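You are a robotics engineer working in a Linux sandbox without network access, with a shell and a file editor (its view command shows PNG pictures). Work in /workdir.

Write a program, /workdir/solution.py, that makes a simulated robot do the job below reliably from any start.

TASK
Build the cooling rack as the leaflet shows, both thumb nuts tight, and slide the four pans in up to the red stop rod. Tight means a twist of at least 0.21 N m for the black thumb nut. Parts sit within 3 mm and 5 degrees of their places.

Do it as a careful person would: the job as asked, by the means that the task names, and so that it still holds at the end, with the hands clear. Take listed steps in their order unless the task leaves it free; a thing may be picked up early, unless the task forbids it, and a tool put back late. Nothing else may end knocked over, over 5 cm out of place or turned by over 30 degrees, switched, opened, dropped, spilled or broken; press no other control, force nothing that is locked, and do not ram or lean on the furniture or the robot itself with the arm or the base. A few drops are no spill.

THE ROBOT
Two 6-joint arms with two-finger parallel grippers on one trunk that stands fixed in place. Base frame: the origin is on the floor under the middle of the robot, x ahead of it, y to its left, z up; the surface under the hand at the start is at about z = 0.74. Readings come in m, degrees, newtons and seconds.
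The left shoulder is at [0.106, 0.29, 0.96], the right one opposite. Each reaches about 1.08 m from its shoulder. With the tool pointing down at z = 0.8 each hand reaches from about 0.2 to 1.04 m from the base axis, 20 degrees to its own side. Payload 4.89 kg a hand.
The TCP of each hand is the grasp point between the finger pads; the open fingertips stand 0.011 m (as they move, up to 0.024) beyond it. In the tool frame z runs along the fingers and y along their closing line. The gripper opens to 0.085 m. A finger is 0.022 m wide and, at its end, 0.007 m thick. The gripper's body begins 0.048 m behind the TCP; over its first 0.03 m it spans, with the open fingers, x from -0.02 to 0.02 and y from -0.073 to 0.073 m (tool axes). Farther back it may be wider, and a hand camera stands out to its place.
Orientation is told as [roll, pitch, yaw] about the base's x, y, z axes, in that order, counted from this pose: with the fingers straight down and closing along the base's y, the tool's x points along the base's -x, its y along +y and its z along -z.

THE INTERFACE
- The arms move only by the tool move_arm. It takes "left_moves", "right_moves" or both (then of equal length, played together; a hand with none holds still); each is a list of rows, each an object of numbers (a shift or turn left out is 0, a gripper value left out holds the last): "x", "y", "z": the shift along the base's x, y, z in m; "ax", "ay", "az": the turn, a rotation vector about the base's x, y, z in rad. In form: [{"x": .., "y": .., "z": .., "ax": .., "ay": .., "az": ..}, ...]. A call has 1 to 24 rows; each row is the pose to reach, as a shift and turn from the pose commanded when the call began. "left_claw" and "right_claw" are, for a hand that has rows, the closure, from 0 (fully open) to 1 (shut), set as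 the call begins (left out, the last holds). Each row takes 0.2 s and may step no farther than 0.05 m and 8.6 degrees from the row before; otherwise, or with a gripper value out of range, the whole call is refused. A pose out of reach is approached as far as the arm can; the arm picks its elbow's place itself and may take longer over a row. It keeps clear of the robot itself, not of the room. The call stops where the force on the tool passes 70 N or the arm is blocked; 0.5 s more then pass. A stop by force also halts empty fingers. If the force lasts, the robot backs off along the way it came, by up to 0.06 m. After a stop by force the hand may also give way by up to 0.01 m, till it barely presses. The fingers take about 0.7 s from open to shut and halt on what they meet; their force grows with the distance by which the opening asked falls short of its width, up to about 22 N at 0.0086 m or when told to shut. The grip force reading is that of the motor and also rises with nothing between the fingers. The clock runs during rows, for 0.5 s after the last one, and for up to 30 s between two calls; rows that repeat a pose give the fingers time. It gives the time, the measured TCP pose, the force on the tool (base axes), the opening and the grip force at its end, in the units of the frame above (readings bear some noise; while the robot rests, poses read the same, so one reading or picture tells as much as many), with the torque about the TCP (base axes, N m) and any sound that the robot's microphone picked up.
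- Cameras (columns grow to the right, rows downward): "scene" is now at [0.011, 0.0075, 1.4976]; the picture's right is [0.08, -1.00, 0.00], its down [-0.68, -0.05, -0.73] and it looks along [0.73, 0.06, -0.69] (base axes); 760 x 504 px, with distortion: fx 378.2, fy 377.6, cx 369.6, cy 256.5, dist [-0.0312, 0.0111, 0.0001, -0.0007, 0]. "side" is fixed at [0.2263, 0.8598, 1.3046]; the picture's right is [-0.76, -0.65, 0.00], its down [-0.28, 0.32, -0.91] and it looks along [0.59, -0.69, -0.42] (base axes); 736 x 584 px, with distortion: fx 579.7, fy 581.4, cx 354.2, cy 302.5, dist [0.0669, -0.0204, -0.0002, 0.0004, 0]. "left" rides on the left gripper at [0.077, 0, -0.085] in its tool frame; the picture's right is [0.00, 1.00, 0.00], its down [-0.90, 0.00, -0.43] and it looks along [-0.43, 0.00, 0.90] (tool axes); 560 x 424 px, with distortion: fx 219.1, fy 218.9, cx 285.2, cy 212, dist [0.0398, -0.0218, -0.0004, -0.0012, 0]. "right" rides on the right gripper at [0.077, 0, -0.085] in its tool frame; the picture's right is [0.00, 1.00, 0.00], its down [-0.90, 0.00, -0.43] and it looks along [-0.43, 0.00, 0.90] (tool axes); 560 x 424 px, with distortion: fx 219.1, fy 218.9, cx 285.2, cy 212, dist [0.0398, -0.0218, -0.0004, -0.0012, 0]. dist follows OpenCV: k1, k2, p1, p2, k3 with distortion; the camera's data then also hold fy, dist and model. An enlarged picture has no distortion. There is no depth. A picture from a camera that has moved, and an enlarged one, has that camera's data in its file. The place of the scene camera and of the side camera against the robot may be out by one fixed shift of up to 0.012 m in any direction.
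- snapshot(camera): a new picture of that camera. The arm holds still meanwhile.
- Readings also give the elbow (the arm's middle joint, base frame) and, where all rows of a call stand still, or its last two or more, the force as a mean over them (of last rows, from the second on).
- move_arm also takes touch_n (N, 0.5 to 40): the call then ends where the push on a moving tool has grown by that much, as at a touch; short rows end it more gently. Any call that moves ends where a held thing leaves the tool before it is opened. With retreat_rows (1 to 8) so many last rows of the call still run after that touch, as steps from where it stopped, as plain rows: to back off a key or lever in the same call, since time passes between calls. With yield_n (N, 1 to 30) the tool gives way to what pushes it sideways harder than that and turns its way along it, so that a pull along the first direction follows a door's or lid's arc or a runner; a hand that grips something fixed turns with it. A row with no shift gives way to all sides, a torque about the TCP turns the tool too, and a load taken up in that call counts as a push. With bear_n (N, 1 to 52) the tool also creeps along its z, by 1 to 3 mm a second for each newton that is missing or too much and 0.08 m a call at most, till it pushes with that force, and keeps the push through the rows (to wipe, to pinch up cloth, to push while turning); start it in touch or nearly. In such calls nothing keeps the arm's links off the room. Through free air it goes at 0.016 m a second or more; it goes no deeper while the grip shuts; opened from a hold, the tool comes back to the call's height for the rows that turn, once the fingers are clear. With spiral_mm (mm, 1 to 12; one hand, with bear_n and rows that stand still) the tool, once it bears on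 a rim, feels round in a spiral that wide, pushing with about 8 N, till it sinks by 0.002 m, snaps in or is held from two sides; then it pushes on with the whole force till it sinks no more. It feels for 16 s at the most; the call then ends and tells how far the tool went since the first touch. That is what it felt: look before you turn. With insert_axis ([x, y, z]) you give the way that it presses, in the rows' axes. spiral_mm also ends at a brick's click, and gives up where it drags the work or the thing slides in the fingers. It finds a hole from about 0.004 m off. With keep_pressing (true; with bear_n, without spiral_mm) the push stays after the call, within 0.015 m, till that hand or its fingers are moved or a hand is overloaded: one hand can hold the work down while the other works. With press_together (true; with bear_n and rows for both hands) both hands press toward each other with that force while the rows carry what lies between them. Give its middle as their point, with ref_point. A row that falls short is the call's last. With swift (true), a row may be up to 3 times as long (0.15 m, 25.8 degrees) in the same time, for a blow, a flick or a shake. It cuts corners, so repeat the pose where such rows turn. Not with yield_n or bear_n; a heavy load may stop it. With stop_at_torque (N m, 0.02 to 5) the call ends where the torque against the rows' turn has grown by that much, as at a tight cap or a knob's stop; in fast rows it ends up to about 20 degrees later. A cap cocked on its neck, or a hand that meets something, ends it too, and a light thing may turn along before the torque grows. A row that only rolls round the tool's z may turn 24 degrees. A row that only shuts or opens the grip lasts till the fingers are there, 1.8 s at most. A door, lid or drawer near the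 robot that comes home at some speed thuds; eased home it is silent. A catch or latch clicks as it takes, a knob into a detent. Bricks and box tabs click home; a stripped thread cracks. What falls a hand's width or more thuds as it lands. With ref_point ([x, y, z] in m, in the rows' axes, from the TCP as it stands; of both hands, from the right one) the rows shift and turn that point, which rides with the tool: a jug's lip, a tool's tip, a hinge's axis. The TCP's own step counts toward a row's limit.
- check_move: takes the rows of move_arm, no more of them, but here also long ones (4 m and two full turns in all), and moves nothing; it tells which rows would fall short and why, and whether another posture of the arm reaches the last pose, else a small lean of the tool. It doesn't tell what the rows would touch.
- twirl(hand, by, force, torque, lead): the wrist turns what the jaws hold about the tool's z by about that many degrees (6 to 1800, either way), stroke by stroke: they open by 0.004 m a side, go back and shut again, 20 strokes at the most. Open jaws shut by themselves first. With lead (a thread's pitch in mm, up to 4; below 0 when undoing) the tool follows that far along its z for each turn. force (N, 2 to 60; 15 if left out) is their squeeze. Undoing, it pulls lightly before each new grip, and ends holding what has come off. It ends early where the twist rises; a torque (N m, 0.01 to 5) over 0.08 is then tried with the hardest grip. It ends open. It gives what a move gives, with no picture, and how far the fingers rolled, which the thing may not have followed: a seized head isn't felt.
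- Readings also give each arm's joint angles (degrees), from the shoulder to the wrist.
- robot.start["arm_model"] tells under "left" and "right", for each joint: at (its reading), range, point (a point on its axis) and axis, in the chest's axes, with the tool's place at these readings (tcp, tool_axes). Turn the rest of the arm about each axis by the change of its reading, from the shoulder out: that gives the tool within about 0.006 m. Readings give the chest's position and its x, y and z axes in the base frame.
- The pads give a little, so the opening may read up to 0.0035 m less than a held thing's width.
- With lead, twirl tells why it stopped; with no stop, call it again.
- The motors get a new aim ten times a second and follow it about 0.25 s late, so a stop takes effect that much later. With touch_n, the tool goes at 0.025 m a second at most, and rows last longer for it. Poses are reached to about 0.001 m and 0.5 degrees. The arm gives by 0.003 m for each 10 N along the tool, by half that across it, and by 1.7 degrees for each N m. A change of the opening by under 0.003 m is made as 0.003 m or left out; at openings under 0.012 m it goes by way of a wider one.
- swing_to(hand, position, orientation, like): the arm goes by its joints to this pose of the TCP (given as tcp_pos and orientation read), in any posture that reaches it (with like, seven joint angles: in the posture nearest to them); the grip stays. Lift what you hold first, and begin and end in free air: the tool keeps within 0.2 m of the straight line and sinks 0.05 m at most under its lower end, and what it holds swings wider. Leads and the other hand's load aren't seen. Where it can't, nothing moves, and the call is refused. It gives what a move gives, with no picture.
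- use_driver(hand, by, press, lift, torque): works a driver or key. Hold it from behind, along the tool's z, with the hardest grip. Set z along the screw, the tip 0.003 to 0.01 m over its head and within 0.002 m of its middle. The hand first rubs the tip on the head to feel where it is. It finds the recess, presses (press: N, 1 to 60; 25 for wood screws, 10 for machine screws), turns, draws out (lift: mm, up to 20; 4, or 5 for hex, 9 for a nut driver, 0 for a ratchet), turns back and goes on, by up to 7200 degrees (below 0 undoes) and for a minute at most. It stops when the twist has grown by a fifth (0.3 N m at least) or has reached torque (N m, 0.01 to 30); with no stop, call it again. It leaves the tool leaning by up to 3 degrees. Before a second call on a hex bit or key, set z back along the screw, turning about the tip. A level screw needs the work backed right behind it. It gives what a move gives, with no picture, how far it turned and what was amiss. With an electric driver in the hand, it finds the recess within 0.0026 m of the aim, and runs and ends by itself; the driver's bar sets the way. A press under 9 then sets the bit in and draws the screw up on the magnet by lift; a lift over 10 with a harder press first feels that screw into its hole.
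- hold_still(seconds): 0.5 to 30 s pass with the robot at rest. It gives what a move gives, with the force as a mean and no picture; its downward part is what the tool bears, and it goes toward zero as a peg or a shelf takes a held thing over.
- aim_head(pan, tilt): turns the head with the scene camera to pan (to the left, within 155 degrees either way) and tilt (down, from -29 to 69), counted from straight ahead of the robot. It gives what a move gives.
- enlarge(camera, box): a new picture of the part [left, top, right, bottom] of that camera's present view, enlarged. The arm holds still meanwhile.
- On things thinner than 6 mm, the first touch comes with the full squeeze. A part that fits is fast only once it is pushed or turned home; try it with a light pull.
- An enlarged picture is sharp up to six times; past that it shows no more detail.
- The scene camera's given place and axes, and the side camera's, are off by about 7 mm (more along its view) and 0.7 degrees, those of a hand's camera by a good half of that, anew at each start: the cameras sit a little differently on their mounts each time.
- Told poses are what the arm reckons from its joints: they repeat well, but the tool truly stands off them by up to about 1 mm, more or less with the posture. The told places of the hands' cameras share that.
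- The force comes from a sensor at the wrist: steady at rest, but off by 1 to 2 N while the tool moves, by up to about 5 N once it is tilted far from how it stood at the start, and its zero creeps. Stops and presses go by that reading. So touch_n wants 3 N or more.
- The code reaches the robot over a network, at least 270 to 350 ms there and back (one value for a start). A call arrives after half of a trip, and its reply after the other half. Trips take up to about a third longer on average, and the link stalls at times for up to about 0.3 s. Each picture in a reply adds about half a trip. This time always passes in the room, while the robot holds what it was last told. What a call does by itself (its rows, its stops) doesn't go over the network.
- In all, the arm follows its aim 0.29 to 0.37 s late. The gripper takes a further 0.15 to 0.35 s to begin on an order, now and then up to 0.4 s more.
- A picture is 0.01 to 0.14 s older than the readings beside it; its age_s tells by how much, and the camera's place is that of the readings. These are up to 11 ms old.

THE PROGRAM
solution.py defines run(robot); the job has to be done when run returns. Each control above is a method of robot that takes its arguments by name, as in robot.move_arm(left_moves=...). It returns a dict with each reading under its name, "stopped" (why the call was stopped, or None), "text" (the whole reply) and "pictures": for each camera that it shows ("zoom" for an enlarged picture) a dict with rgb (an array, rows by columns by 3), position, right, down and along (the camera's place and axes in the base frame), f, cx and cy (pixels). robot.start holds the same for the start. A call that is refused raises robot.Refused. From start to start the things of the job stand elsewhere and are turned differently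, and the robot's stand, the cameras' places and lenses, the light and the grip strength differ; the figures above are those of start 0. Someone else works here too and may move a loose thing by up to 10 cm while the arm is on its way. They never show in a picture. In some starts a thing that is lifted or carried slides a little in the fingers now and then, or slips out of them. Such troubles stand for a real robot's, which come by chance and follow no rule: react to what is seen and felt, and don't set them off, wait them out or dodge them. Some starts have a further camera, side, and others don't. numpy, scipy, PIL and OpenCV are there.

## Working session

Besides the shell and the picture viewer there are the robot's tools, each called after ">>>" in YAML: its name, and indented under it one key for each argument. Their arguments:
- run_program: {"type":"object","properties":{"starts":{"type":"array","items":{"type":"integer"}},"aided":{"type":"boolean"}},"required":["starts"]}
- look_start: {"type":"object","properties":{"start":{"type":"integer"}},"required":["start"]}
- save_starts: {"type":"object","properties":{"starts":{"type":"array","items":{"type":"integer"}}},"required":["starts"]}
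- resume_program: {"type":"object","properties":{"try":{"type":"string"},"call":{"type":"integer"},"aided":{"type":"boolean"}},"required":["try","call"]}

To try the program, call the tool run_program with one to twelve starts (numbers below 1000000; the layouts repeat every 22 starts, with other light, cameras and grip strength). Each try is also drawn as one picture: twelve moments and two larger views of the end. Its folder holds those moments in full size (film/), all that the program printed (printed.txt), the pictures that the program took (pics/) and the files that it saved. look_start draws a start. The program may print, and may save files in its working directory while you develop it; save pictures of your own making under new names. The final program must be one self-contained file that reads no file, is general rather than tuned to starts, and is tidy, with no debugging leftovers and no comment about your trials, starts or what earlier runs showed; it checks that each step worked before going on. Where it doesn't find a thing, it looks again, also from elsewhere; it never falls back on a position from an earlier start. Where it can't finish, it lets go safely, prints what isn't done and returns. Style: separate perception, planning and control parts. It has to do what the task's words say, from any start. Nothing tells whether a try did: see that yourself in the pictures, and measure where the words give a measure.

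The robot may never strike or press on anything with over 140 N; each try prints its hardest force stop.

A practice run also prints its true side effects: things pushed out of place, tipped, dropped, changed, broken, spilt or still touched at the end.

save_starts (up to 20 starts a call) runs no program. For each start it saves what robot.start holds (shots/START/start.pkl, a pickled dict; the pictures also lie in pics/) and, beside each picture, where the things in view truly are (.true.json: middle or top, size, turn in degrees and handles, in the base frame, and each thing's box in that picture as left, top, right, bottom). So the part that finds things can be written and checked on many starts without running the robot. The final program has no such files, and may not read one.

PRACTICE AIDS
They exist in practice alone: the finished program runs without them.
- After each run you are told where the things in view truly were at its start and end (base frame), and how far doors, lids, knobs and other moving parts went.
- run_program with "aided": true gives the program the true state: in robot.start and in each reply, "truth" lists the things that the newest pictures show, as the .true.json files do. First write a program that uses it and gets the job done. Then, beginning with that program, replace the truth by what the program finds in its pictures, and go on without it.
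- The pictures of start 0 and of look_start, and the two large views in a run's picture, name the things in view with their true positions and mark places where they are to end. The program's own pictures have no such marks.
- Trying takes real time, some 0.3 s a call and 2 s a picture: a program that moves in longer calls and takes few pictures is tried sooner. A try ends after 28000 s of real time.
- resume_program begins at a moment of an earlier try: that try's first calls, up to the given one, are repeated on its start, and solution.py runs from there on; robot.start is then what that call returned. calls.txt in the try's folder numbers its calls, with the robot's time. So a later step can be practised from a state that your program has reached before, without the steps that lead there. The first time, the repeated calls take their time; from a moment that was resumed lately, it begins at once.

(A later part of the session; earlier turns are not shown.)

>>> run_program:
  starts: [22,23,24,25,26,27,28,29]

```text
start 22: the program ran to its end; ended at 498 s after 271 calls; force stops 0; side effects: cooler side on the floor; picture: runs/018_start22/film.png
truly, at the start (base frame, m): side frame middle [0.91, 0.541, 0.857], turned -113.0 degrees; side frame middle [0.886, 0.485, 0.857], turned -113.0 degrees; red stop rod middle [0.788, 0.561, 0.838], turned -23.0 degrees; wooden top bar middle [0.796, -0.344, 0.754], turned -2.0 degrees; black bun pan middle [0.697, -0.132, 0.75], turned -84.0 degrees; silver bun pan middle [0.859, -0.212, 0.75], turned -94.0 degrees; black bun pan middle [0.936, 0.291, 0.75], turned -87.0 degrees; silver bun pan middle [0.74, 0.315, 0.75], turned -95.0 degrees; black thumb nut middle [0.887, -0.474, 0.747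], turned 11.0 degrees; black thumb nut middle [0.791, -0.414, 0.747], turned 110.0 degrees; wooden frame holder middle [0.866, 0.528, 0.751], turned -113.0 degrees
truly, at the end (base frame, m): side frame middle [0.72, 0.301, 0.018], turned 109.0 degrees; side frame middle [0.86, 0.144, 0.855], turned -90.0 degrees; red stop rod middle [0.788, 0.561, 0.838], turned -23.0 degrees; wooden top bar middle [0.796, -0.344, 0.754], turned -2.0 degrees; black bun pan middle [0.697, -0.132, 0.75], turned -84.0 degrees; silver bun pan middle [0.859, -0.212, 0.75], turned -94.0 degrees; black bun pan middle [0.936, 0.291, 0.75], turned -87.0 degrees; silver bun pan middle [0.74, 0.315, 0.75], turned -95.0 degrees; black thumb nut middle [0.887, -0.474, 0.747], turned 11.0 degrees; black thumb nut middle [0.791, -0.414, 0.747], turned 110.0 degrees
[59 132s] DROP frame [694 168 796]
[61 136s] Trying again: the frame slipped out of the fingers.
[92 191s] Trying again: the right side frame is not found.
[121 242s] Trying again: the right side frame is not found.
[152 296s] Trying again: the right side frame is not found.
[181 346s] Trying again: the right side frame is not found.
[211 399s] Trying again: the right side frame is not found.
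[241 449s] Trying again: the right side frame is not found.
[271 498s] Giving up: the right side frame is not found.
[271 498s] Not done: right side frame, stop rod, top bar, right thumb nut, left thumb nut, lower black pan, lower silver pan, upper black pan, upper silver pan.
real 555 cpu 72

start 23: the program ran to its end; ended at 231 s after 94 calls; force stops 0; side effects: none; picture: runs/018_start23/film.png
truly, at the start (base frame, m): side frame middle [0.854, 0.327, 0.857], turned -92.0 degrees; side frame middle [0.852, 0.267, 0.857], turned -92.0 degrees; red stop rod middle [0.733, 0.303, 0.838], turned -2.0 degrees; wooden top bar middle [0.879, -0.644, 0.754], turned 21.0 degrees; black bun pan middle [0.695, -0.318, 0.75], turned -95.0 degrees; silver bun pan middle [0.944, -0.419, 0.75], turned -115.0 degrees; black bun pan middle [0.968, 0.121, 0.75], turned -14.0 degrees; silver bun pan middle [0.691, 0.113, 0.75], turned -96.0 degrees; black thumb nut middle [0.808, -0.389, 0.747], turned 84.0 degrees; black thumb nut middle [0.764, -0.501, 0.747], turned 162.0 degrees; wooden frame holder middle [0.818, 0.299, 0.751], turned -92.0 degrees; blue rack base middle [0.87, -0.15, 0.75], turned -90.0 degrees
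truly, at the end (base frame, m): side frame middle [0.86, -0.244, 0.855], turned 90.0 degrees; side frame middle [0.86, -0.056, 0.855], turned -90.0 degrees; red stop rod middle [0.933, -0.15, 0.836], turned -44.0 degrees; wooden top bar middle [0.879, -0.644, 0.754], turned 21.0 degrees; black bun pan middle [0.695, -0.318, 0.75], turned -95.0 degrees; silver bun pan middle [0.944, -0.419, 0.75], turned -115.0 degrees; black bun pan middle [0.968, 0.121, 0.75], turned -14.0 degrees; silver bun pan middle [0.691, 0.113, 0.75], turned -96.0 degrees; black thumb nut middle [0.808, -0.389, 0.747], turned 84.0 degrees; black thumb nut middle [0.764, -0.501, 0.747], turned 162.0 degrees
[94 231s] Not done: top bar, right thumb nut, left thumb nut, lower black pan, lower silver pan, upper black pan, upper silver pan.
real 286 cpu 26

start 24: the program ran to its end; ended at 244 s after 104 calls; force stops 0; side effects: none; picture: runs/018_start24/film.png
truly, at the start (base frame, m): side frame middle [0.902, 0.512, 0.857], turned -65.0 degrees; side frame middle [0.928, 0.458, 0.857], turned -65.0 degrees; red stop rod middle [0.806, 0.435, 0.838], turned 25.0 degrees; wooden top bar middle [0.912, -0.475, 0.754], turned -12.0 degrees; black bun pan middle [0.695, -0.211, 0.75], turned 97.0 degrees; silver bun pan middle [0.912, -0.247, 0.75], turned -168.0 degrees; black bun pan middle [0.996, 0.236, 0.75], turned 175.0 degrees; silver bun pan middle [0.729, 0.247, 0.75], turned -76.0 degrees; black thumb nut middle [0.903, -0.555, 0.747], turned 148.0 degrees; black thumb nut middle [0.656, -0.416, 0.747], turned -179.0 degrees; wooden frame holder middle [0.883, 0.471, 0.751], turned -65.0 degrees
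truly, at the end (base frame, m): side frame middle [0.86, -0.094, 0.855], turned 90.0 degrees; side frame middle [0.86, 0.094, 0.855], turned -90.0 degrees; red stop rod middle [0.933, 0.0, 0.836], turned -4.0 degrees; wooden top bar middle [0.912, -0.475, 0.754], turned -12.0 degrees; black bun pan middle [0.695, -0.211, 0.75], turned 97.0 degrees; silver bun pan middle [0.912, -0.247, 0.75], turned -168.0 degrees; black bun pan middle [0.996, 0.236, 0.75], turned 175.0 degrees; silver bun pan middle [0.729, 0.247, 0.75], turned -76.0 degrees; black thumb nut middle [0.903, -0.555, 0.747], turned 148.0 degrees; black thumb nut middle [0.656, -0.416, 0.747], turned -179.0 degrees
[75 175s] DROP frame [859 -98 785]
[104 243s] Not done: top bar, right thumb nut, left thumb nut, lower black pan, lower silver pan, upper black pan, upper silver pan.
real 311 cpu 28

start 25: the program ran to its end; ended at 259 s after 112 calls; force stops 0; side effects: none; picture: runs/018_start25/film.png
truly, at the start (base frame, m): side frame middle [0.927, 0.473, 0.857], turned -94.0 degrees; side frame middle [0.923, 0.413, 0.857], turned -94.0 degrees; red stop rod middle [0.805, 0.451, 0.838], turned -4.0 degrees; wooden top bar middle [0.774, -0.315, 0.754], turned 90.0 degrees; black bun pan middle [0.681, -0.183, 0.75], turned -90.0 degrees; silver bun pan middle [0.901, -0.248, 0.75], turned -103.0 degrees; black bun pan middle [0.906, 0.243, 0.75], turned -97.0 degrees; silver bun pan middle [0.711, 0.261, 0.75], turned -107.0 degrees; black thumb nut middle [0.65, -0.333, 0.747], turned 126.0 degrees; black thumb nut middle [0.718, -0.466, 0.747], turned 75.0 degrees
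truly, at the end (base frame, m): side frame middle [0.86, -0.094, 0.855], turned 90.0 degrees; side frame middle [0.86, 0.094, 0.855], turned -90.0 degrees; red stop rod middle [0.933, 0.0, 0.836], turned -29.0 degrees; wooden top bar middle [0.774, -0.315, 0.754], turned 90.0 degrees; black bun pan middle [0.681, -0.183, 0.75], turned -90.0 degrees; silver bun pan middle [0.901, -0.248, 0.75], turned -103.0 degrees; black bun pan middle [0.906, 0.243, 0.75], turned -97.0 degrees; silver bun pan middle [0.711, 0.261, 0.75], turned -107.0 degrees; black thumb nut middle [0.65, -0.333, 0.747], turned 126.0 degrees; black thumb nut middle [0.718, -0.466, 0.747], turned 75.0 degrees
[70 167s] DROP frame [ 860 -100  789]
[70 167s] Trying again: the right hand was stopped on its way.
[112 258s] Not done: top bar, right thumb nut, left thumb nut, lower black pan, lower silver pan, upper black pan, upper silver pan.
real 365 cpu 46

start 26: the program ran to its end; ended at 1311 s after 398 calls; force stops 0; side effects: none; picture: runs/018_start26/film.png
truly, at the start (base frame, m): side frame middle [0.927, 0.402, 0.857], turned -100.0 degrees; side frame middle [0.917, 0.343, 0.857], turned -100.0 degrees; red stop rod middle [0.804, 0.394, 0.838], turned -10.0 degrees; wooden top bar middle [0.718, -0.653, 0.754], turned -165.0 degrees; black bun pan middle [0.701, -0.399, 0.75], turned -97.0 degrees; silver bun pan middle [0.908, -0.414, 0.75], turned -27.0 degrees; black bun pan middle [0.933, 0.163, 0.75], turned -100.0 degrees; silver bun pan middle [0.69, 0.124, 0.75], turned -93.0 degrees; black thumb nut middle [0.724, -0.565, 0.747], turned 63.0 degrees; black thumb nut middle [0.919, -0.639, 0.747], turned 135.0 degrees; blue rack base middle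 [0.87, -0.1, 0.75], turned -90.0 degrees
truly, at the end (base frame, m): side frame middle [0.675, 0.015, 0.854], turned 175.0 degrees; side frame middle [0.86, -0.006, 0.855], turned -90.0 degrees; red stop rod middle [0.804, 0.394, 0.838], turned -10.0 degrees; wooden top bar middle [0.718, -0.653, 0.754], turned -165.0 degrees; black bun pan middle [0.701, -0.399, 0.75], turned -97.0 degrees; silver bun pan middle [0.908, -0.414, 0.75], turned -27.0 degrees; black bun pan middle [0.933, 0.163, 0.75], turned -100.0 degrees; silver bun pan middle [0.69, 0.124, 0.75], turned -93.0 degrees; black thumb nut middle [0.724, -0.565, 0.747], turned 63.0 degrees; black thumb nut middle [0.919, -0.639, 0.747], turned 135.0 degrees
[59 131s] DROP frame [679   3 796]
[61 135s] Trying again: the frame slipped out of the fingers.
[110 311s] Trying again: the right side frame is not found.
[157 475s] Trying again: the right side frame is not found.
[206 641s] Trying again: the right side frame is not found.
[254 806s] Trying again: the right side frame is not found.
[301 970s] Trying again: the right side frame is not found.
[350 1145s] Trying again: the right side frame is not found.
[398 1311s] Giving up: the right side frame is not found.
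[398 1311s] Not done: right side frame, stop rod, top bar, right thumb nut, left thumb nut, lower black pan, lower silver pan, upper black pan, upper silver pan.
real 1902 cpu 821

start 27: the program ran to its end; ended at 184 s after 82 calls; force stops 0; side effects: none; picture: runs/018_start27/film.png
truly, at the start (base frame, m): side frame middle [0.942, 0.426, 0.857], turned -87.0 degrees; side frame middle [0.946, 0.366, 0.857], turned -87.0 degrees; red stop rod middle [0.824, 0.391, 0.838], turned 3.0 degrees; wooden top bar middle [0.735, -0.437, 0.754], turned -177.0 degrees; black bun pan middle [0.687, -0.304, 0.75], turned -90.0 degrees; silver bun pan middle [0.896, -0.326, 0.75], turned -2.0 degrees; black bun pan middle [1.024, 0.185, 0.75], turned 163.0 degrees; silver bun pan middle [0.704, 0.192, 0.75], turned -99.0 degrees; black thumb nut middle [0.953, -0.468, 0.747], turned -159.0 degrees; black thumb nut middle [0.712, -0.515, 0.747], turned -26.0 degrees
truly, at the end (base frame, m): side frame middle [0.943, 0.426, 0.857], turned -87.0 degrees; side frame middle [0.946, 0.367, 0.857], turned -87.0 degrees; red stop rod middle [0.824, 0.392, 0.838], turned 3.0 degrees; wooden top bar middle [0.735, -0.437, 0.754], turned -177.0 degrees; black bun pan middle [0.687, -0.304, 0.75], turned -90.0 degrees; silver bun pan middle [0.896, -0.326, 0.75], turned -2.0 degrees; black bun pan middle [0.976, 0.203, 0.75], turned -164.0 degrees; silver bun pan middle [0.704, 0.192, 0.75], turned -99.0 degrees; black thumb nut middle [0.953, -0.468, 0.747], turned -159.0 degrees; black thumb nut middle [0.712, -0.515, 0.747], turned -26.0 degrees
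[41 91s] DROP frame [944 372 795]
[43 95s] Trying again: the frame is not seen in the fingers as it should be.
[51 110s] Trying again: the frame is not seen in the fingers as it should be.
[55 118s] Trying again: the frame is not seen in the fingers as it should be.
[59 126s] Trying again: the frame is not seen in the fingers as it should be.
[63 134s] Trying again: the frame is not seen in the fingers as it should be.
[67 142s] Trying again: the frame is not seen in the fingers as it should be.
[71 149s] Trying again: the frame is not seen in the fingers as it should be.
[75 158s] Giving up: the frame is not seen in the fingers as it should be.
[82 184s] Not done: left side frame, right side frame, stop rod, top bar, right thumb nut, left thumb nut, lower black pan, lower silver pan, upper black pan, upper silver pan.
real 302 cpu 62

start 28: the program ran to its end; ended at 179 s after 85 calls; force stops 0; side effects: none; picture: runs/018_start28/film.png
truly, at the start (base frame, m): side frame middle [0.878, 0.516, 0.857], turned -93.0 degrees; side frame middle [0.875, 0.456, 0.857], turned -93.0 degrees; red stop rod middle [0.756, 0.493, 0.838], turned -3.0 degrees; wooden top bar middle [0.796, -0.362, 0.754], turned -176.0 degrees; black bun pan middle [0.706, -0.198, 0.75], turned 88.0 degrees; silver bun pan middle [0.879, -0.192, 0.75], turned -88.0 degrees; black bun pan middle [0.939, 0.335, 0.75], turned 176.0 degrees; silver bun pan middle [0.701, 0.303, 0.75], turned -96.0 degrees; black thumb nut middle [0.86, -0.438, 0.747], turned 170.0 degrees; black thumb nut middle [0.69, -0.449, 0.747], turned -49.0 degrees; wooden frame holder middle [0.841, 0.488, 0.751], turned -93.0 degrees; blue rack base middle [0.87, 0.05, 0.75], turned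 -90.0 degrees
truly, at the end (base frame, m): side frame middle [0.878, 0.535, 0.859], turned -92.0 degrees; side frame middle [0.906, 0.452, 0.841], turned -88.0 degrees; red stop rod middle [0.756, 0.493, 0.838], turned -2.0 degrees; wooden top bar middle [0.796, -0.362, 0.754], turned -176.0 degrees; black bun pan middle [0.706, -0.198, 0.75], turned 88.0 degrees; silver bun pan middle [0.879, -0.192, 0.75], turned -88.0 degrees; black bun pan middle [0.966, 0.366, 0.75], turned 178.0 degrees; silver bun pan middle [0.701, 0.303, 0.75], turned -96.0 degrees; black thumb nut middle [0.86, -0.438, 0.747], turned 170.0 degrees; black thumb nut middle [0.69, -0.449, 0.747], turned -49.0 degrees
[41 86s] DROP frame [874 462 796]
[43 89s] Trying again: the frame is not seen in the fingers as it should be.
[52 111s] Trying again: the frame is not seen in the fingers as it should be.
[56 118s] Trying again: the frame is not seen in the fingers as it should be.
[60 125s] Trying again: the frame is not seen in the fingers as it should be.
[64 132s] Trying again: the frame is not seen in the fingers as it should be.
[68 139s] Trying again: the frame is not seen in the fingers as it should be.
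[72 146s] Trying again: the frame is not seen in the fingers as it should be.
[76 153s] Giving up: the frame is not seen in the fingers as it should be.
[85 179s] Not done: left side frame, right side frame, stop rod, top bar, right thumb nut, left thumb nut, lower black pan, lower silver pan, upper black pan, upper silver pan.
real 317 cpu 63

start 29: the program ran to its end; ended at 238 s after 96 calls; force stops 0; side effects: none; picture: runs/018_start29/film.png
truly, at the start (base frame, m): side frame middle [0.853, 0.429, 0.857], turned -87.0 degrees; side frame middle [0.857, 0.369, 0.857], turned -87.0 degrees; red stop rod middle [0.735, 0.394, 0.838], turned 3.0 degrees; wooden top bar middle [0.879, -0.46, 0.754], turned -173.0 degrees; black bun pan middle [0.697, -0.254, 0.75], turned -94.0 degrees; silver bun pan middle [0.92, -0.304, 0.75], turned -82.0 degrees; black bun pan middle [1.015, 0.214, 0.75], turned -18.0 degrees; silver bun pan middle [0.688, 0.147, 0.75], turned -78.0 degrees; black thumb nut middle [0.942, -0.553, 0.747], turned 123.0 degrees; black thumb nut middle [0.745, -0.544, 0.747], turned 80.0 degrees; wooden frame holder middle [0.82, 0.399, 0.751], turned -87.0 degrees
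truly, at the end (base frame, m): side frame middle [0.86, -0.144, 0.855], turned 90.0 degrees; side frame middle [0.86, 0.044, 0.855], turned -90.0 degrees; red stop rod middle [0.933, -0.05, 0.836], turned -29.0 degrees; wooden top bar middle [0.879, -0.46, 0.754], turned -173.0 degrees; black bun pan middle [0.697, -0.254, 0.75], turned -94.0 degrees; silver bun pan middle [0.92, -0.304, 0.75], turned -82.0 degrees; black bun pan middle [1.015, 0.214, 0.75], turned -18.0 degrees; silver bun pan middle [0.688, 0.147, 0.75], turned -78.0 degrees; black thumb nut middle [0.942, -0.553, 0.747], turned 123.0 degrees; black thumb nut middle [0.745, -0.544, 0.747], turned 80.0 degrees
[58 136s] DROP frame [850 433 795]
[96 238s] Not done: top bar, right thumb nut, left thumb nut, lower black pan, lower silver pan, upper black pan, upper silver pan.
real 302 cpu 28
```

```bash
cd /workdir && cat tr.sh; ./tr.sh 018_start27 36 52 . 200; ./tr.sh 018_start28 38 45 . 200; cat vw.py; python vw.py 018_start27 2 1 39 43 51 55
```

```text
#!/bin/bash
# tr.sh run from to : compact trace lines
awk -v a=$2 -v b=$3 '{n=substr($1,2)+0} n>=a&&n<=b' /workdir/runs/$1/trace.txt | sed -E "s/ (left|right) joints allow[^]]*\]//g; s/ [01]\.[0-9]{2}\/[0-9]+( [01]\.[0-9]{2}\/[0-9]+){4,}//; s/array//g; s/np.float64//g; s/ +/ /g; s/,//g; s/'//g; s/ \((left|right) hand\)//" | grep -E "${4:-.}" | cut -c1-${5:-190}
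[36 83s] mv l 5 {touch_n: 6} [0.9103 0.3704 0.9374] [0.4 -30.3 2.4] F [-0.4 0.9 1.7] M [-0.1 0.07 -0.11] w 0.0296 0.1
[37 85s] mv l 1 [0.9102 0.3704 0.9374] [0.4 -30.3 2.4] F [-1.1 0.5 1.9] M [-0.07 0.07 -0.1] w 0.0117 34.0
[38 85s] regard (frame toolframe ([-0.4 0.1 0.2 0.2 0.4 0.1]) ([ 0.1 0.  -0.2]) 0.99) 0.82/329
[39 88s] mv l 4 [0.9103 0.3706 0.9609] [0.4 -29.9 2.4] F [-0.4 1.7 -0.5] M [-0.19 0.22 -0.15] w 0.0117 33.7
[40 90s] mv l 2 [0.9104 0.3706 0.9724] [0.4 -29.9 2.4] F [-0.7 0.7 1.4] M [-0.1 0.02 -0.12] w 0.0239 0.0
[41 91s] mv l 2 [0.9104 0.3706 0.9724] [0.4 -29.9 2.4] F [-1.4 0.8 1.9] M [-0.14 0.06 -0.12] w 0.012 33.7
[41 91s] ## DROP frame [944 372 795]
[42 95s] mv l 12 [0.8244 0.0509 0.9654] [1.6 -30.8 -0.9] F [0.0 3.7 1.9] M [0.57 0.03 -0.15] w 0.0133 33.3
[43 95s] regard raised [0.41/225 0.34/205 0.35/207 0.34/311 0.32/309 0.32/311 0.25/313 0.17/243 0.21/314]
[43 95s] install raised [0.41/225 0.34/205 0.35/207 0.34/311 0.32/309 0.32/311 0.25/313 0.17/243 0.21/314]
[43 95s] ## Trying again: the frame is not seen in the fingers as it should be.
[43 95s] ===== left side frame
[46 95s] fit_fallen (pan 1 ([1025 186 749]) tilt 0 merit 0.15)
[47 95s] fit_fallen (pan 11 ([965 178 748]) tilt 0 merit 0.67)
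[48 95s] fit_fallen (pan 6 ([1292 61 749]) tilt 0 merit 0.00)
[49 95s] fit_fallen (pan 1 ([1319 62 749]) tilt 0 merit 0.00)
[49 95s] survey le[1139 -326 868] ba[869 -49 749] ho[910 401 750] ba[ 733 -436 753] nu[ 951 -468 746] nu[ 709 -515 746] pa[ 686 -303 749] pa[704 193 749] pa[965 178 748] pa[ 894 -326 749]
[49 95s] next_leg ((0.1) left 14 seat) 
[50 110s] mv l 1 [0.8252 0.0505 0.9653] [0.9 -30.4 -0.6] F [0.3 4.3 1.2] M [0.5 0.15 -0.15] w 0.0135 34.2
[51 110s] regard raised [0.35/221 0.36/211 0.30/208 0.34/325 0.30/322 0.32/321 0.30/311 0.20/320 0.20/313]
[51 110s] install raised [0.35/221 0.36/211 0.30/208 0.34/325 0.30/322 0.32/321 0.30/311 0.20/320 0.20/313]
[51 110s] ## Trying again: the frame is not seen in the fingers as it should be.
[51 110s] ===== left side frame
[38 80s] regard (frame toolframe ([ 0.1 -0.4 0.1 0.1 0.1 -0.1]) ([-0.  -0.  0.1]) 1.00) 0.88/229
[39 83s] mv l 6 [0.8404 0.4635 0.9727] [0.5 -30.1 -3.4] F [2.1 -1.8 -4.4] M [0.25 0.25 0.11] w 0.0115 24.8
[40 84s] mv l 1 [0.8397 0.4636 0.9741] [0.5 -30.1 -3.4] F [1.8 -2.4 -1.6] M [0.29 0.11 0.11] w 0.0239 0.1
[41 86s] mv l 2 [0.8396 0.4632 0.9732] [0.5 -30.1 -3.5] F [1.6 -2.4 -0.6] M [0.33 0.26 0.13] w 0.012 24.4
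[41 86s] ## DROP frame [874 462 796]
[42 89s] mv l 12 [0.8263 0.1517 0.9656] [0.8 -30.0 -0.5] F [1.8 0.4 -0.9] M [0.57 0.14 0.23] w 0.0137 25.2
[43 89s] regard raised [0.46/136 0.46/154 0.53/137 0.31/208 0.30/203 0.27/223 0.25/211 0.24/206 0.26/210]
[43 89s] install raised [0.46/136 0.46/154 0.53/137 0.31/208 0.30/203 0.27/223 0.25/211 0.24/206 0.26/210]
[43 89s] ## Trying again: the frame is not seen in the fingers as it should be.
[43 89s] ===== left side frame
import sys
from dev import *
run=sys.argv[1]; cols=int(sys.argv[2]); sc=float(sys.argv[3]); ims=[]
for n in sys.argv[4:]:
    r=run
    if ':' in n: r,n=n.split(':')
    v,w,s=load(r,int(n))
    im=(255*np.clip(cv2.resize(v.rgb,None,fx=sc,fy=sc,interpolation=cv2.INTER_AREA)/255.,0,1)**0.75).astype(np.uint8)
    cv2.putText(im,n,(5,20),0,0.6,(255,0,0),2); ims.append(im)
save('pics/a.png',ims,cols)Traceback (most recent call last):
  File "/workdir/vw.py", line 7, in <module>
    v,w,s=load(r,int(n))
          ~~~~^^^^^^^^^^
  File "/workdir/dev.py", line 32, in load
    d=pickle.load(open(glob.glob(f'/workdir/runs/{run}')[0]+f'/v/{n}.pkl','rb'))
                  ~~~~^^^^^^^^^^^^^^^^^^^^^^^^^^^^^^^^^^^^^^^^^^^^^^^^^^^^^^^^^
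FileNotFoundError: [Errno 2] No such file or directory: '/workdir/runs/018_start27/v/39.pkl'
```

```bash
cd /workdir && python vw.py 018_start27 2 1 38 43 018_start28:43 018_start26:62; ls runs/018_start26/v | sort -n | head -30 | tr '\n' ' '
```

```text
s110.pkl s157.pkl s206.pkl s254.pkl s301.pkl s31.pkl s350.pkl s47.pkl s61.pkl start.pkl 3.pkl 4.pkl 5.pkl 7.pkl 9.pkl 11.pkl 13.pkl 15.pkl 17.pkl 20.pkl 22.pkl 24.pkl 26.pkl 28.pkl 30.pkl 32.pkl 33.pkl 35.pkl 38.pkl 41.pkl Traceback (most recent call last):
  File "/workdir/vw.py", line 7, in <module>
    v,w,s=load(r,int(n))
          ~~~~^^^^^^^^^^
  File "/workdir/dev.py", line 32, in load
    d=pickle.load(open(glob.glob(f'/workdir/runs/{run}')[0]+f'/v/{n}.pkl','rb'))
                  ~~~~^^^^^^^^^^^^^^^^^^^^^^^^^^^^^^^^^^^^^^^^^^^^^^^^^^^^^^^^^
FileNotFoundError: [Errno 2] No such file or directory: '/workdir/runs/018_start26/v/62.pkl'
```

View /workdir/pics/a.png

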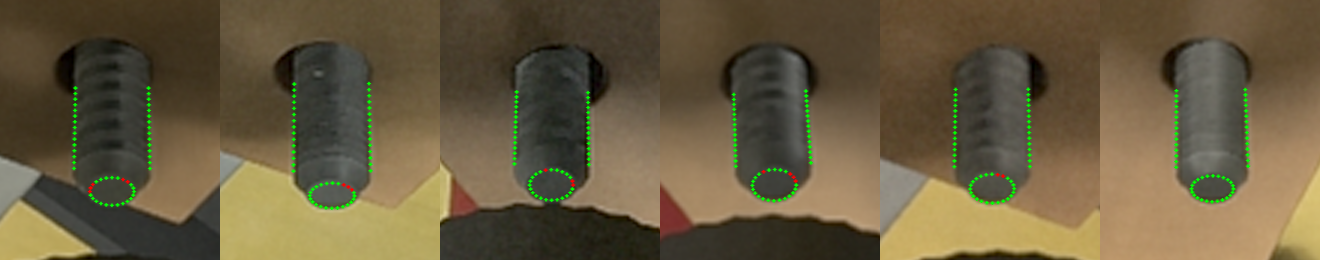

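```bash
cd /workdir && ls runs/018_start26/v | sort -n | sed -n 30,50p | tr '\n' ' '; python vw.py 018_start27 2 1 38 43 018_start28:43 018_start26:64
```

```text
41.pkl 47.pkl 49.pkl 50.pkl 52.pkl 55.pkl 63.pkl 64.pkl 65.pkl 66.pkl 67.pkl 68.pkl 70.pkl 71.pkl 72.pkl 73.pkl 75.pkl 76.pkl 77.pkl 78.pkl 79.pkl 
```

View /workdir/pics/a.png

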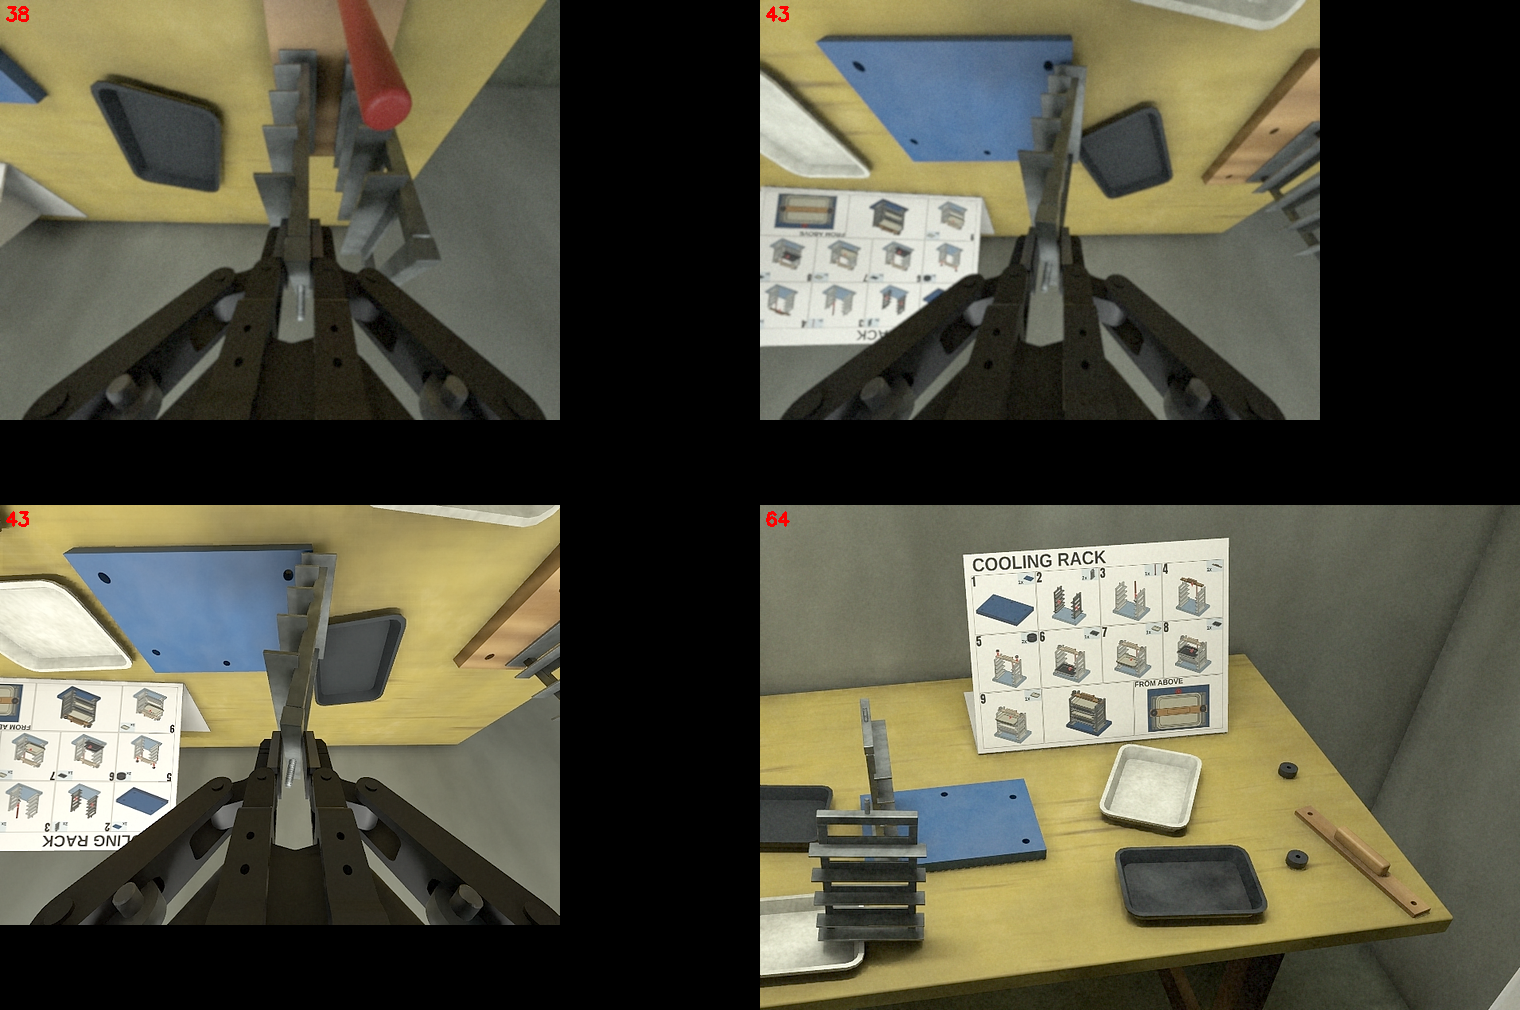

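```bash
cd /workdir; ./tr.sh 017_start15 53 100 . 170; for r in 017_start{8,11,12,13,14,15,16,17,18,19,20,21}; do grep -B2 -h "left the tool" runs/$r/trace.txt | sed -E 's/ +/ /g; s/,//g; s/array//g' | cut -c1-200; done
```

```text
[53 126s] mv l 6 {touch_n: 6} [0.8942 0.3706 0.9381] [-0.3 -30.0 -5.7] F [-1.7 -0.7 -0.8] M [0.06 -0.28 0.08] w 0.0299 0.1
[54 127s] mv l 1 [0.8941 0.3704 0.9381] [0.3 -29.9 -6.0] F [-2.2 -0.4 -0.7] M [-0.01 -0.28 0.05] w 0.0117 33.4
[55 127s] regard (frame toolframe ([-0.  -0.4 0.2 0.  0.3 -0.2]) ([-0.3 -0.  0.9]) 0.87)
[56 131s] mv l 6 [0.8948 0.3707 0.9731] [0.3 -29.8 -6.0] F [-1.7 -0.9 -4.2] M [0.09 -0.26 0.1] w 0.0121 33.6
[57 135s] mv l 15 [0.7731 0.1993 1.1321] [0.0 -30.0 -50.8] F [-1.3 -0.4 -3.0] M [0.07 -0.14 0.09] w 0.0121 33.6
[58 139s] mv l 14 [0.6766 0.0349 0.9817] [0.1 -30.2 -90.0] F [-0.7 0.4 -2.2] M [0.06 -0.09 0.07] w 0.0121 33.9
[59 139s] regard (frame toolframe ([-5.4 -0.  -7.1 0.2 0.3 0.2]) ([-0.3 -0.  0.9]) 0.65)
[60 145s] mv r 17 [0.6752 -0.0664 1.0411] [0.3 -30.1 89.6] F [1.3 -0.6 1.0] M [-0.04 0.15 0.06] w 0.0297 0.0
[61 145s] locate (frame None) 0.45/332 0.50/346 0.50/357
[61 145s] install raised [0.43/228 0.35/271 0.35/230 0.31/245 0.40/169 0.36/225 0.45/332 0.50/346 0.50/357]
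[61 145s] ## Trying again: the frame no longer lies as it was seen.
[61 145s] ===== right side frame
[62 150s] mv r 17 [0.3992 -0.7607 0.9996] [0.0 -0.5 0.2] F [-0.1 0.7 -0.1] M [-0.11 -0.02 -0.01] w 0.0297 0.1
[64 150s] survey le[1113 -443 869] ba[ 870 -100 749] ho[889 339 749] ba[ 860 -543 753] nu[ 773 -465 746] nu[ 777 -611 746] pa[ 686 -250 749] pa[706 141 749] pa[891 148 74
[64 150s] next_leg ((9.3) left 14 air) 
[65 153s] mv l 1 [0.6775 0.036 0.9783] [0.3 -31.1 -90.1] F [-1.4 -0.5 8.3] M [0.02 -0.06 0.1] w 0.0121 34.2
[66 153s] regard (frame toolframe ([-0.1 -0.1 -1.5 0.2 0.4 0. ]) ([-0.3 -0.  0.9]) 0.63)
[67 159s] mv r 17 [0.6749 -0.0641 1.0401] [0.1 -30.0 89.6] F [0.7 -0.3 0.2] M [-0.02 0.08 0.02] w 0.0297 0.0
[68 159s] locate (frame None) 0.48/345 0.50/346 0.50/351
[68 159s] install raised [0.43/221 0.41/283 0.31/220 0.42/252 0.36/167 0.40/217 0.48/345 0.50/346 0.50/351]
[68 159s] ## Trying again: the frame no longer lies as it was seen.
[68 159s] ===== right side frame
[69 165s] mv r 17 [0.4006 -0.7593 1.0] [0.0 -0.1 0.0] F [-0.5 0.3 0.3] M [-0.03 -0.08 -0.01] w 0.0297 0.1
[71 165s] survey le[1113 -443 869] ba[ 870 -100 749] ho[889 339 749] ba[ 860 -543 753] nu[ 773 -465 746] nu[ 777 -611 746] pa[ 686 -250 749] pa[706 141 749] pa[891 148 74
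[71 165s] next_leg ((9.3) left 14 air) 
[72 168s] mv l 1 [0.6767 0.0352 0.9778] [0.9 -31.7 -90.1] F [-1.9 -2.3 18.2] M [-0.11 -0.07 0.06] w 0.0121 34.3
[73 168s] regard (frame toolframe ([-0.7 0.1 -0.2 0.3 1.3 -0.1]) ([-0.3 -0.  0.9]) 0.64)
[74 174s] mv r 17 [0.6763 -0.0665 1.0394] [-0.2 -30.4 90.1] F [1.4 -0.1 0.8] M [-0.09 0.19 0.09] w 0.0297 0.0
[75 174s] locate (frame None) 0.47/330 0.50/347 0.50/351
[75 174s] install raised [0.43/231 0.56/263 0.36/222 0.43/276 0.37/148 0.47/219 0.47/330 0.50/347 0.50/351]
[75 174s] ## Trying again: the frame no longer lies as it was seen.
[75 174s] ===== right side frame
[76 180s] mv r 17 [0.3995 -0.76 0.9999] [0.1 -0.2 -0.1] F [0.0 0.6 0.6] M [-0.08 -0.01 -0.02] w 0.0297 0.0
[78 180s] survey le[1113 -443 869] ba[ 870 -100 749] ho[889 339 749] ba[ 860 -543 753] nu[ 773 -465 746] nu[ 777 -611 746] pa[ 686 -250 749] pa[706 141 749] pa[891 148 74
[78 180s] next_leg ((9.3) left 14 air) 
[79 183s] mv l 1 [0.6771 0.036 0.9757] [1.1 -32.7 -90.2] F [-1.5 -3.4 23.9] M [-0.27 -0.03 0.09] w 0.0121 33.7
[80 183s] regard (frame toolframe ([-1.7 0.1 -1.4 0.2 1.2 -0. ]) ([-0.3 -0.  0.9]) 0.63)
[81 189s] mv r 17 [0.676 -0.0666 1.0394] [-0.1 -30.9 90.1] F [1.1 -0.3 0.7] M [-0.08 0.14 0.06] w 0.0297 0.0
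[82 189s] locate (frame None) 0.50/331 0.50/351 0.49/348
[82 189s] install raised [0.37/232 0.57/265 0.33/226 0.42/258 0.36/171 0.43/253 0.50/331 0.50/351 0.49/348]
[82 189s] ## Trying again: the frame no longer lies as it was seen.
[82 189s] ===== right side frame
[83 194s] mv r 17 [0.3994 -0.7597 0.9998] [0.2 -0.1 -0.3] F [0.1 0.4 0.1] M [-0.06 0.01 0.0] w 0.0297 0.0
[85 194s] survey le[1113 -443 869] ba[ 870 -100 749] ho[889 339 749] ba[ 860 -543 753] nu[ 773 -465 746] nu[ 777 -611 746] pa[ 686 -250 749] pa[706 141 749] pa[891 148 74
[85 194s] next_leg ((9.3) left 14 air) 
[86 198s] mv l 1 [0.6774 0.0368 0.9706] [1.1 -33.7 -90.2] F [-1.8 -3.5 24.7] M [-0.37 0.06 0.08] w 0.0121 34.1
[87 198s] regard (frame toolframe ([-5.6 0.1 -2.3 0.2 3.3 0.2]) ([-0.3 -0.  0.9]) 0.63)
[88 204s] mv r 17 [0.6768 -0.0729 1.0341] [0.2 -33.0 89.5] F [1.3 -0.3 0.6] M [-0.06 0.18 0.09] w 0.0297 0.1
[89 204s] locate (frame None) 0.46/334 0.53/359 0.55/358
[89 204s] install raised [0.32/234 0.58/274 0.38/232 0.35/258 0.28/193 0.40/242 0.46/334 0.53/359 0.55/358]
[89 204s] ## Trying again: the frame no longer lies as it was seen.
[89 204s] ===== right side frame
[90 210s] mv r 17 [0.4004 -0.7596 1.0007] [-0.1 -0.2 -0.1] F [-0.5 0.5 0.1] M [-0.07 -0.07 0.0] w 0.0297 0.1
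[92 210s] survey le[1113 -443 869] ba[ 870 -100 749] ho[889 339 749] ba[ 860 -543 753] nu[ 773 -465 746] nu[ 777 -611 746] pa[ 686 -250 749] pa[709 144 750] pa[891 148 74
[92 210s] next_leg ((9.3) left 14 air) 
[93 214s] mv l 1 [0.6761 0.0395 0.9607] [1.5 -37.0 -90.0] F [-1.6 -3.9 19.3] M [-0.43 0.0 0.12] w 0.0121 34.1
[94 214s] regard (frame toolframe ([17.4 -0.3 21.7 -0.4 1.7 -0.5]) ([-0.3 -0.  0.9]) 0.88)
[95 220s] mv r 17 [0.6767 -0.0667 1.0005] [-0.1 -31.7 90.9] F [1.2 -0.1 0.6] M [-0.1 0.15 0.08] w 0.0297 0.0
[96 220s] locate (frame ([ 1.2 0.9 -0.2 0.  -0.2 0.4])) 0.84/310 0.86/308 0.86/308
[97 226s] mv r 6 {touch_n: 6} [0.6772 -0.0335 0.9488] [-0.6 -31.6 91.2] F [1.1 -0.1 0.6] M [-0.06 0.15 0.07] w 0.0297 0.0
[98 227s] mv r 1 [0.6776 -0.0334 0.9481] [-0.6 -31.7 91.2] F [0.3 -0.1 0.7] M [-0.08 0.18 0.1] w 0.0117 33.7
[99 227s] regard (frame toolframe ([-0.  -0.3 -0.1 -0.1 -0.2 -0.2]) ([-0.2 0.  0.4]) 0.76)
[100 231s] mv l 1 [0.6765 0.04 0.9603] [1.4 -36.9 -89.9] F [-0.6 0.1 0.2] M [-0.04 -0.05 0.05] w 0.0304 0.1
[83 195s] mv l 6 [0.7152 0.3697 0.9502] [0.5 -45.0 28.6] F [-1.0 2.0 -0.7] M [-0.14 -0.13 -0.18] w 0.0115 39.8
[84 198s] mv l 13 [0.7143 0.0155 0.9504] [-0.2 -45.3 -7.8] F [-0.9 2.8 -1.8] M [-0.26 -0.26 -0.2] w 0.0115 39.8
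[85 201s] mv l 12 [0.845 -0.0502 0.9478] [0.2 -45.0 -14.9] F [-0.3 2.5 -0.8] M [-0.24 -0.14 -0.18] w 0.0 31.9 stopped in row 9 (left hand): the held thing left the tool; the commanded pose is now the 
[193 439s] regard ('nut' 'toolframe' ([ 0.1 0.3 0.1 -0.  -0.1 0. ]) ([ 0. -0. -0.]) '0.91') 0.91/78 0.91/78 0.90/78 0.91/78 0.90/78 0.38/79 0.62/99 0.37/79 0.57/104
[194 442s] mv r 6 [0.8781 -0.4948 0.8033] [0.1 -29.7 -15.2] F [-0.3 -0.4 -1.0] M [0.04 -0.07 0.04] w 0.0276 38.7
[195 446s] mv r 20 [0.7314 -0.2766 0.803] [0.2 -29.7 -0.7] F [-0.5 -0.7 -0.9] M [0.1 -0.13 0.08] w 0.0 30.9 stopped in row 15 (right hand): the held thing left the tool; the commanded pose is now the 
[199 454s] regard ('nut' 'toolframe' ([-0.6 0.4 -0.4 0.1 0.1 -0. ]) ([-0.5 0.  0.8]) '0.94') 0.93/72 0.94/72 0.93/72 0.92/72 0.93/72 0.43/81 0.60/88 0.42/72 0.59/88
[200 457s] mv r 6 [0.7651 -0.5538 0.8022] [0.2 -21.8 -14.5] F [0.0 -0.2 0.8] M [0.07 0.1 -0.01] w 0.026 21.6
[201 462s] mv r 17 [0.7373 -0.0905 0.8021] [0.0 -22.0 16.1] F [-0.2 -0.1 1.0] M [0.03 0.06 -0.01] w 0.0 16.4 stopped in row 17 (right hand): the held thing left the tool; the commanded pose is now the
--
[398 974s] regard ('pan' 'toolframe' ([-0.6 -0.1 -0.6 -0.1 -0.  -0.2]) ([ 0.6 0.5 -1. ]) '0.98') 0.98/233 0.98/233 0.98/233 0.98/233 0.98/233 0.27/229 0.35/245 0.22/223 0.29/250
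[399 978s] mv r 6 [0.8229 -0.2849 0.8032] [-22.9 0.1 89.4] F [-0.3 -0.2 -0.9] M [0.06 0.06 0.02] w 0.0036 18.2
[400 979s] mv r 23 [0.7342 -0.2848 0.8035] [-23.3 0.1 89.4] F [1.0 0.1 1.7] M [0.03 0.28 0.01] w 0.0 16.8 stopped in row 4 (right hand): the held thing left the tool; the commanded pose is now the mea
[353 810s] regard ('pan' 'toolframe' ([0.  0.  0.2 0.1 0.2 0.1]) ([ 0.3 0.2 -0.4]) '1.00') 1.00/222 1.00/220 1.00/220 1.00/220 1.00/220 0.34/214 0.32/262 0.28/212 0.26/241
[354 814s] mv r 6 [0.6786 0.0996 0.8036] [-22.8 -0.1 85.8] F [0.2 0.4 -0.5] M [-0.03 0.11 -0.03] w 0.0036 27.3
[355 816s] mv r 10 [0.6867 -0.044 0.8384] [-22.5 -0.1 88.2] F [0.0 0.1 0.9] M [-0.02 0.09 0.01] w 0.0 25.4 stopped in row 6 (right hand): the held thing left the tool; the commanded pose is now the me
[111 257s] mv r 1 [0.7805 -0.4572 0.7757] [0.1 -30.3 -7.7] F [-0.3 -1.5 -0.1] M [0.21 -0.04 0.09] w 0.0159 35.4
[112 257s] regard ('bar' 'toolframe' ([ 0.5 -0.1 0.3 0.  0.  -0.1]) ([ 0.1 -0.  -0.2]) '0.97') 0.92/76 0.94/82 0.97/75 0.77/79 0.84/75 0.47/68 0.43/53 0.19/77 0.65/40
[113 260s] mv r 6 [0.7805 -0.4565 0.8073] [0.1 -30.2 -7.7] F [-0.1 -0.9 -1.2] M [0.1 -0.1 0.05] w 0.0 29.3 stopped in row 6 (right hand): the held thing left the tool; the commanded pose is now the me
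--
[142 324s] regard ('nut' 'toolframe' ([-0.3 0.2 -0.2 -0.1 0.1 0. ]) ([-0.1 0.  0.1]) '0.95') 0.95/78 0.95/78 0.94/78 0.95/78 0.95/78 0.58/79 0.95/78 0.57/79 0.62/94
[143 327s] mv r 6 [0.7942 -0.5665 0.8019] [0.2 -15.0 -13.9] F [0.2 -0.6 -1.2] M [0.08 -0.02 0.01] w 0.0278 35.8
[144 330s] mv r 14 [0.8401 -0.3267 0.8169] [-0.1 -15.0 25.9] F [0.0 -0.9 -0.7] M [0.13 -0.04 0.02] w 0.0 28.5 stopped in row 12 (right hand): the held thing left the tool; the commanded pose is now th
--
[437 1026s] regard ('pan' 'toolframe' ([-0.1 -0.2 0.  0.1 0.1 0.2]) ([ 0.5 0.4 -0.8]) '0.97') 0.97/216 0.97/215 0.97/215 0.97/215 0.97/215 0.31/208 0.36/225 0.28/204 0.33/210
[438 1029s] mv r 6 [0.8657 -0.2966 0.8044] [-22.6 -0.2 87.4] F [1.4 -1.9 -2.0] M [0.23 0.17 0.08] w 0.0037 31.6
[439 1031s] mv r 13 [0.6956 -0.2962 0.8041] [-22.9 -0.3 87.4] F [1.3 -1.7 -1.0] M [0.21 0.09 0.07] w 0.0 29.0 stopped in row 7 (right hand): the held thing left the tool; the commanded pose is now the
```

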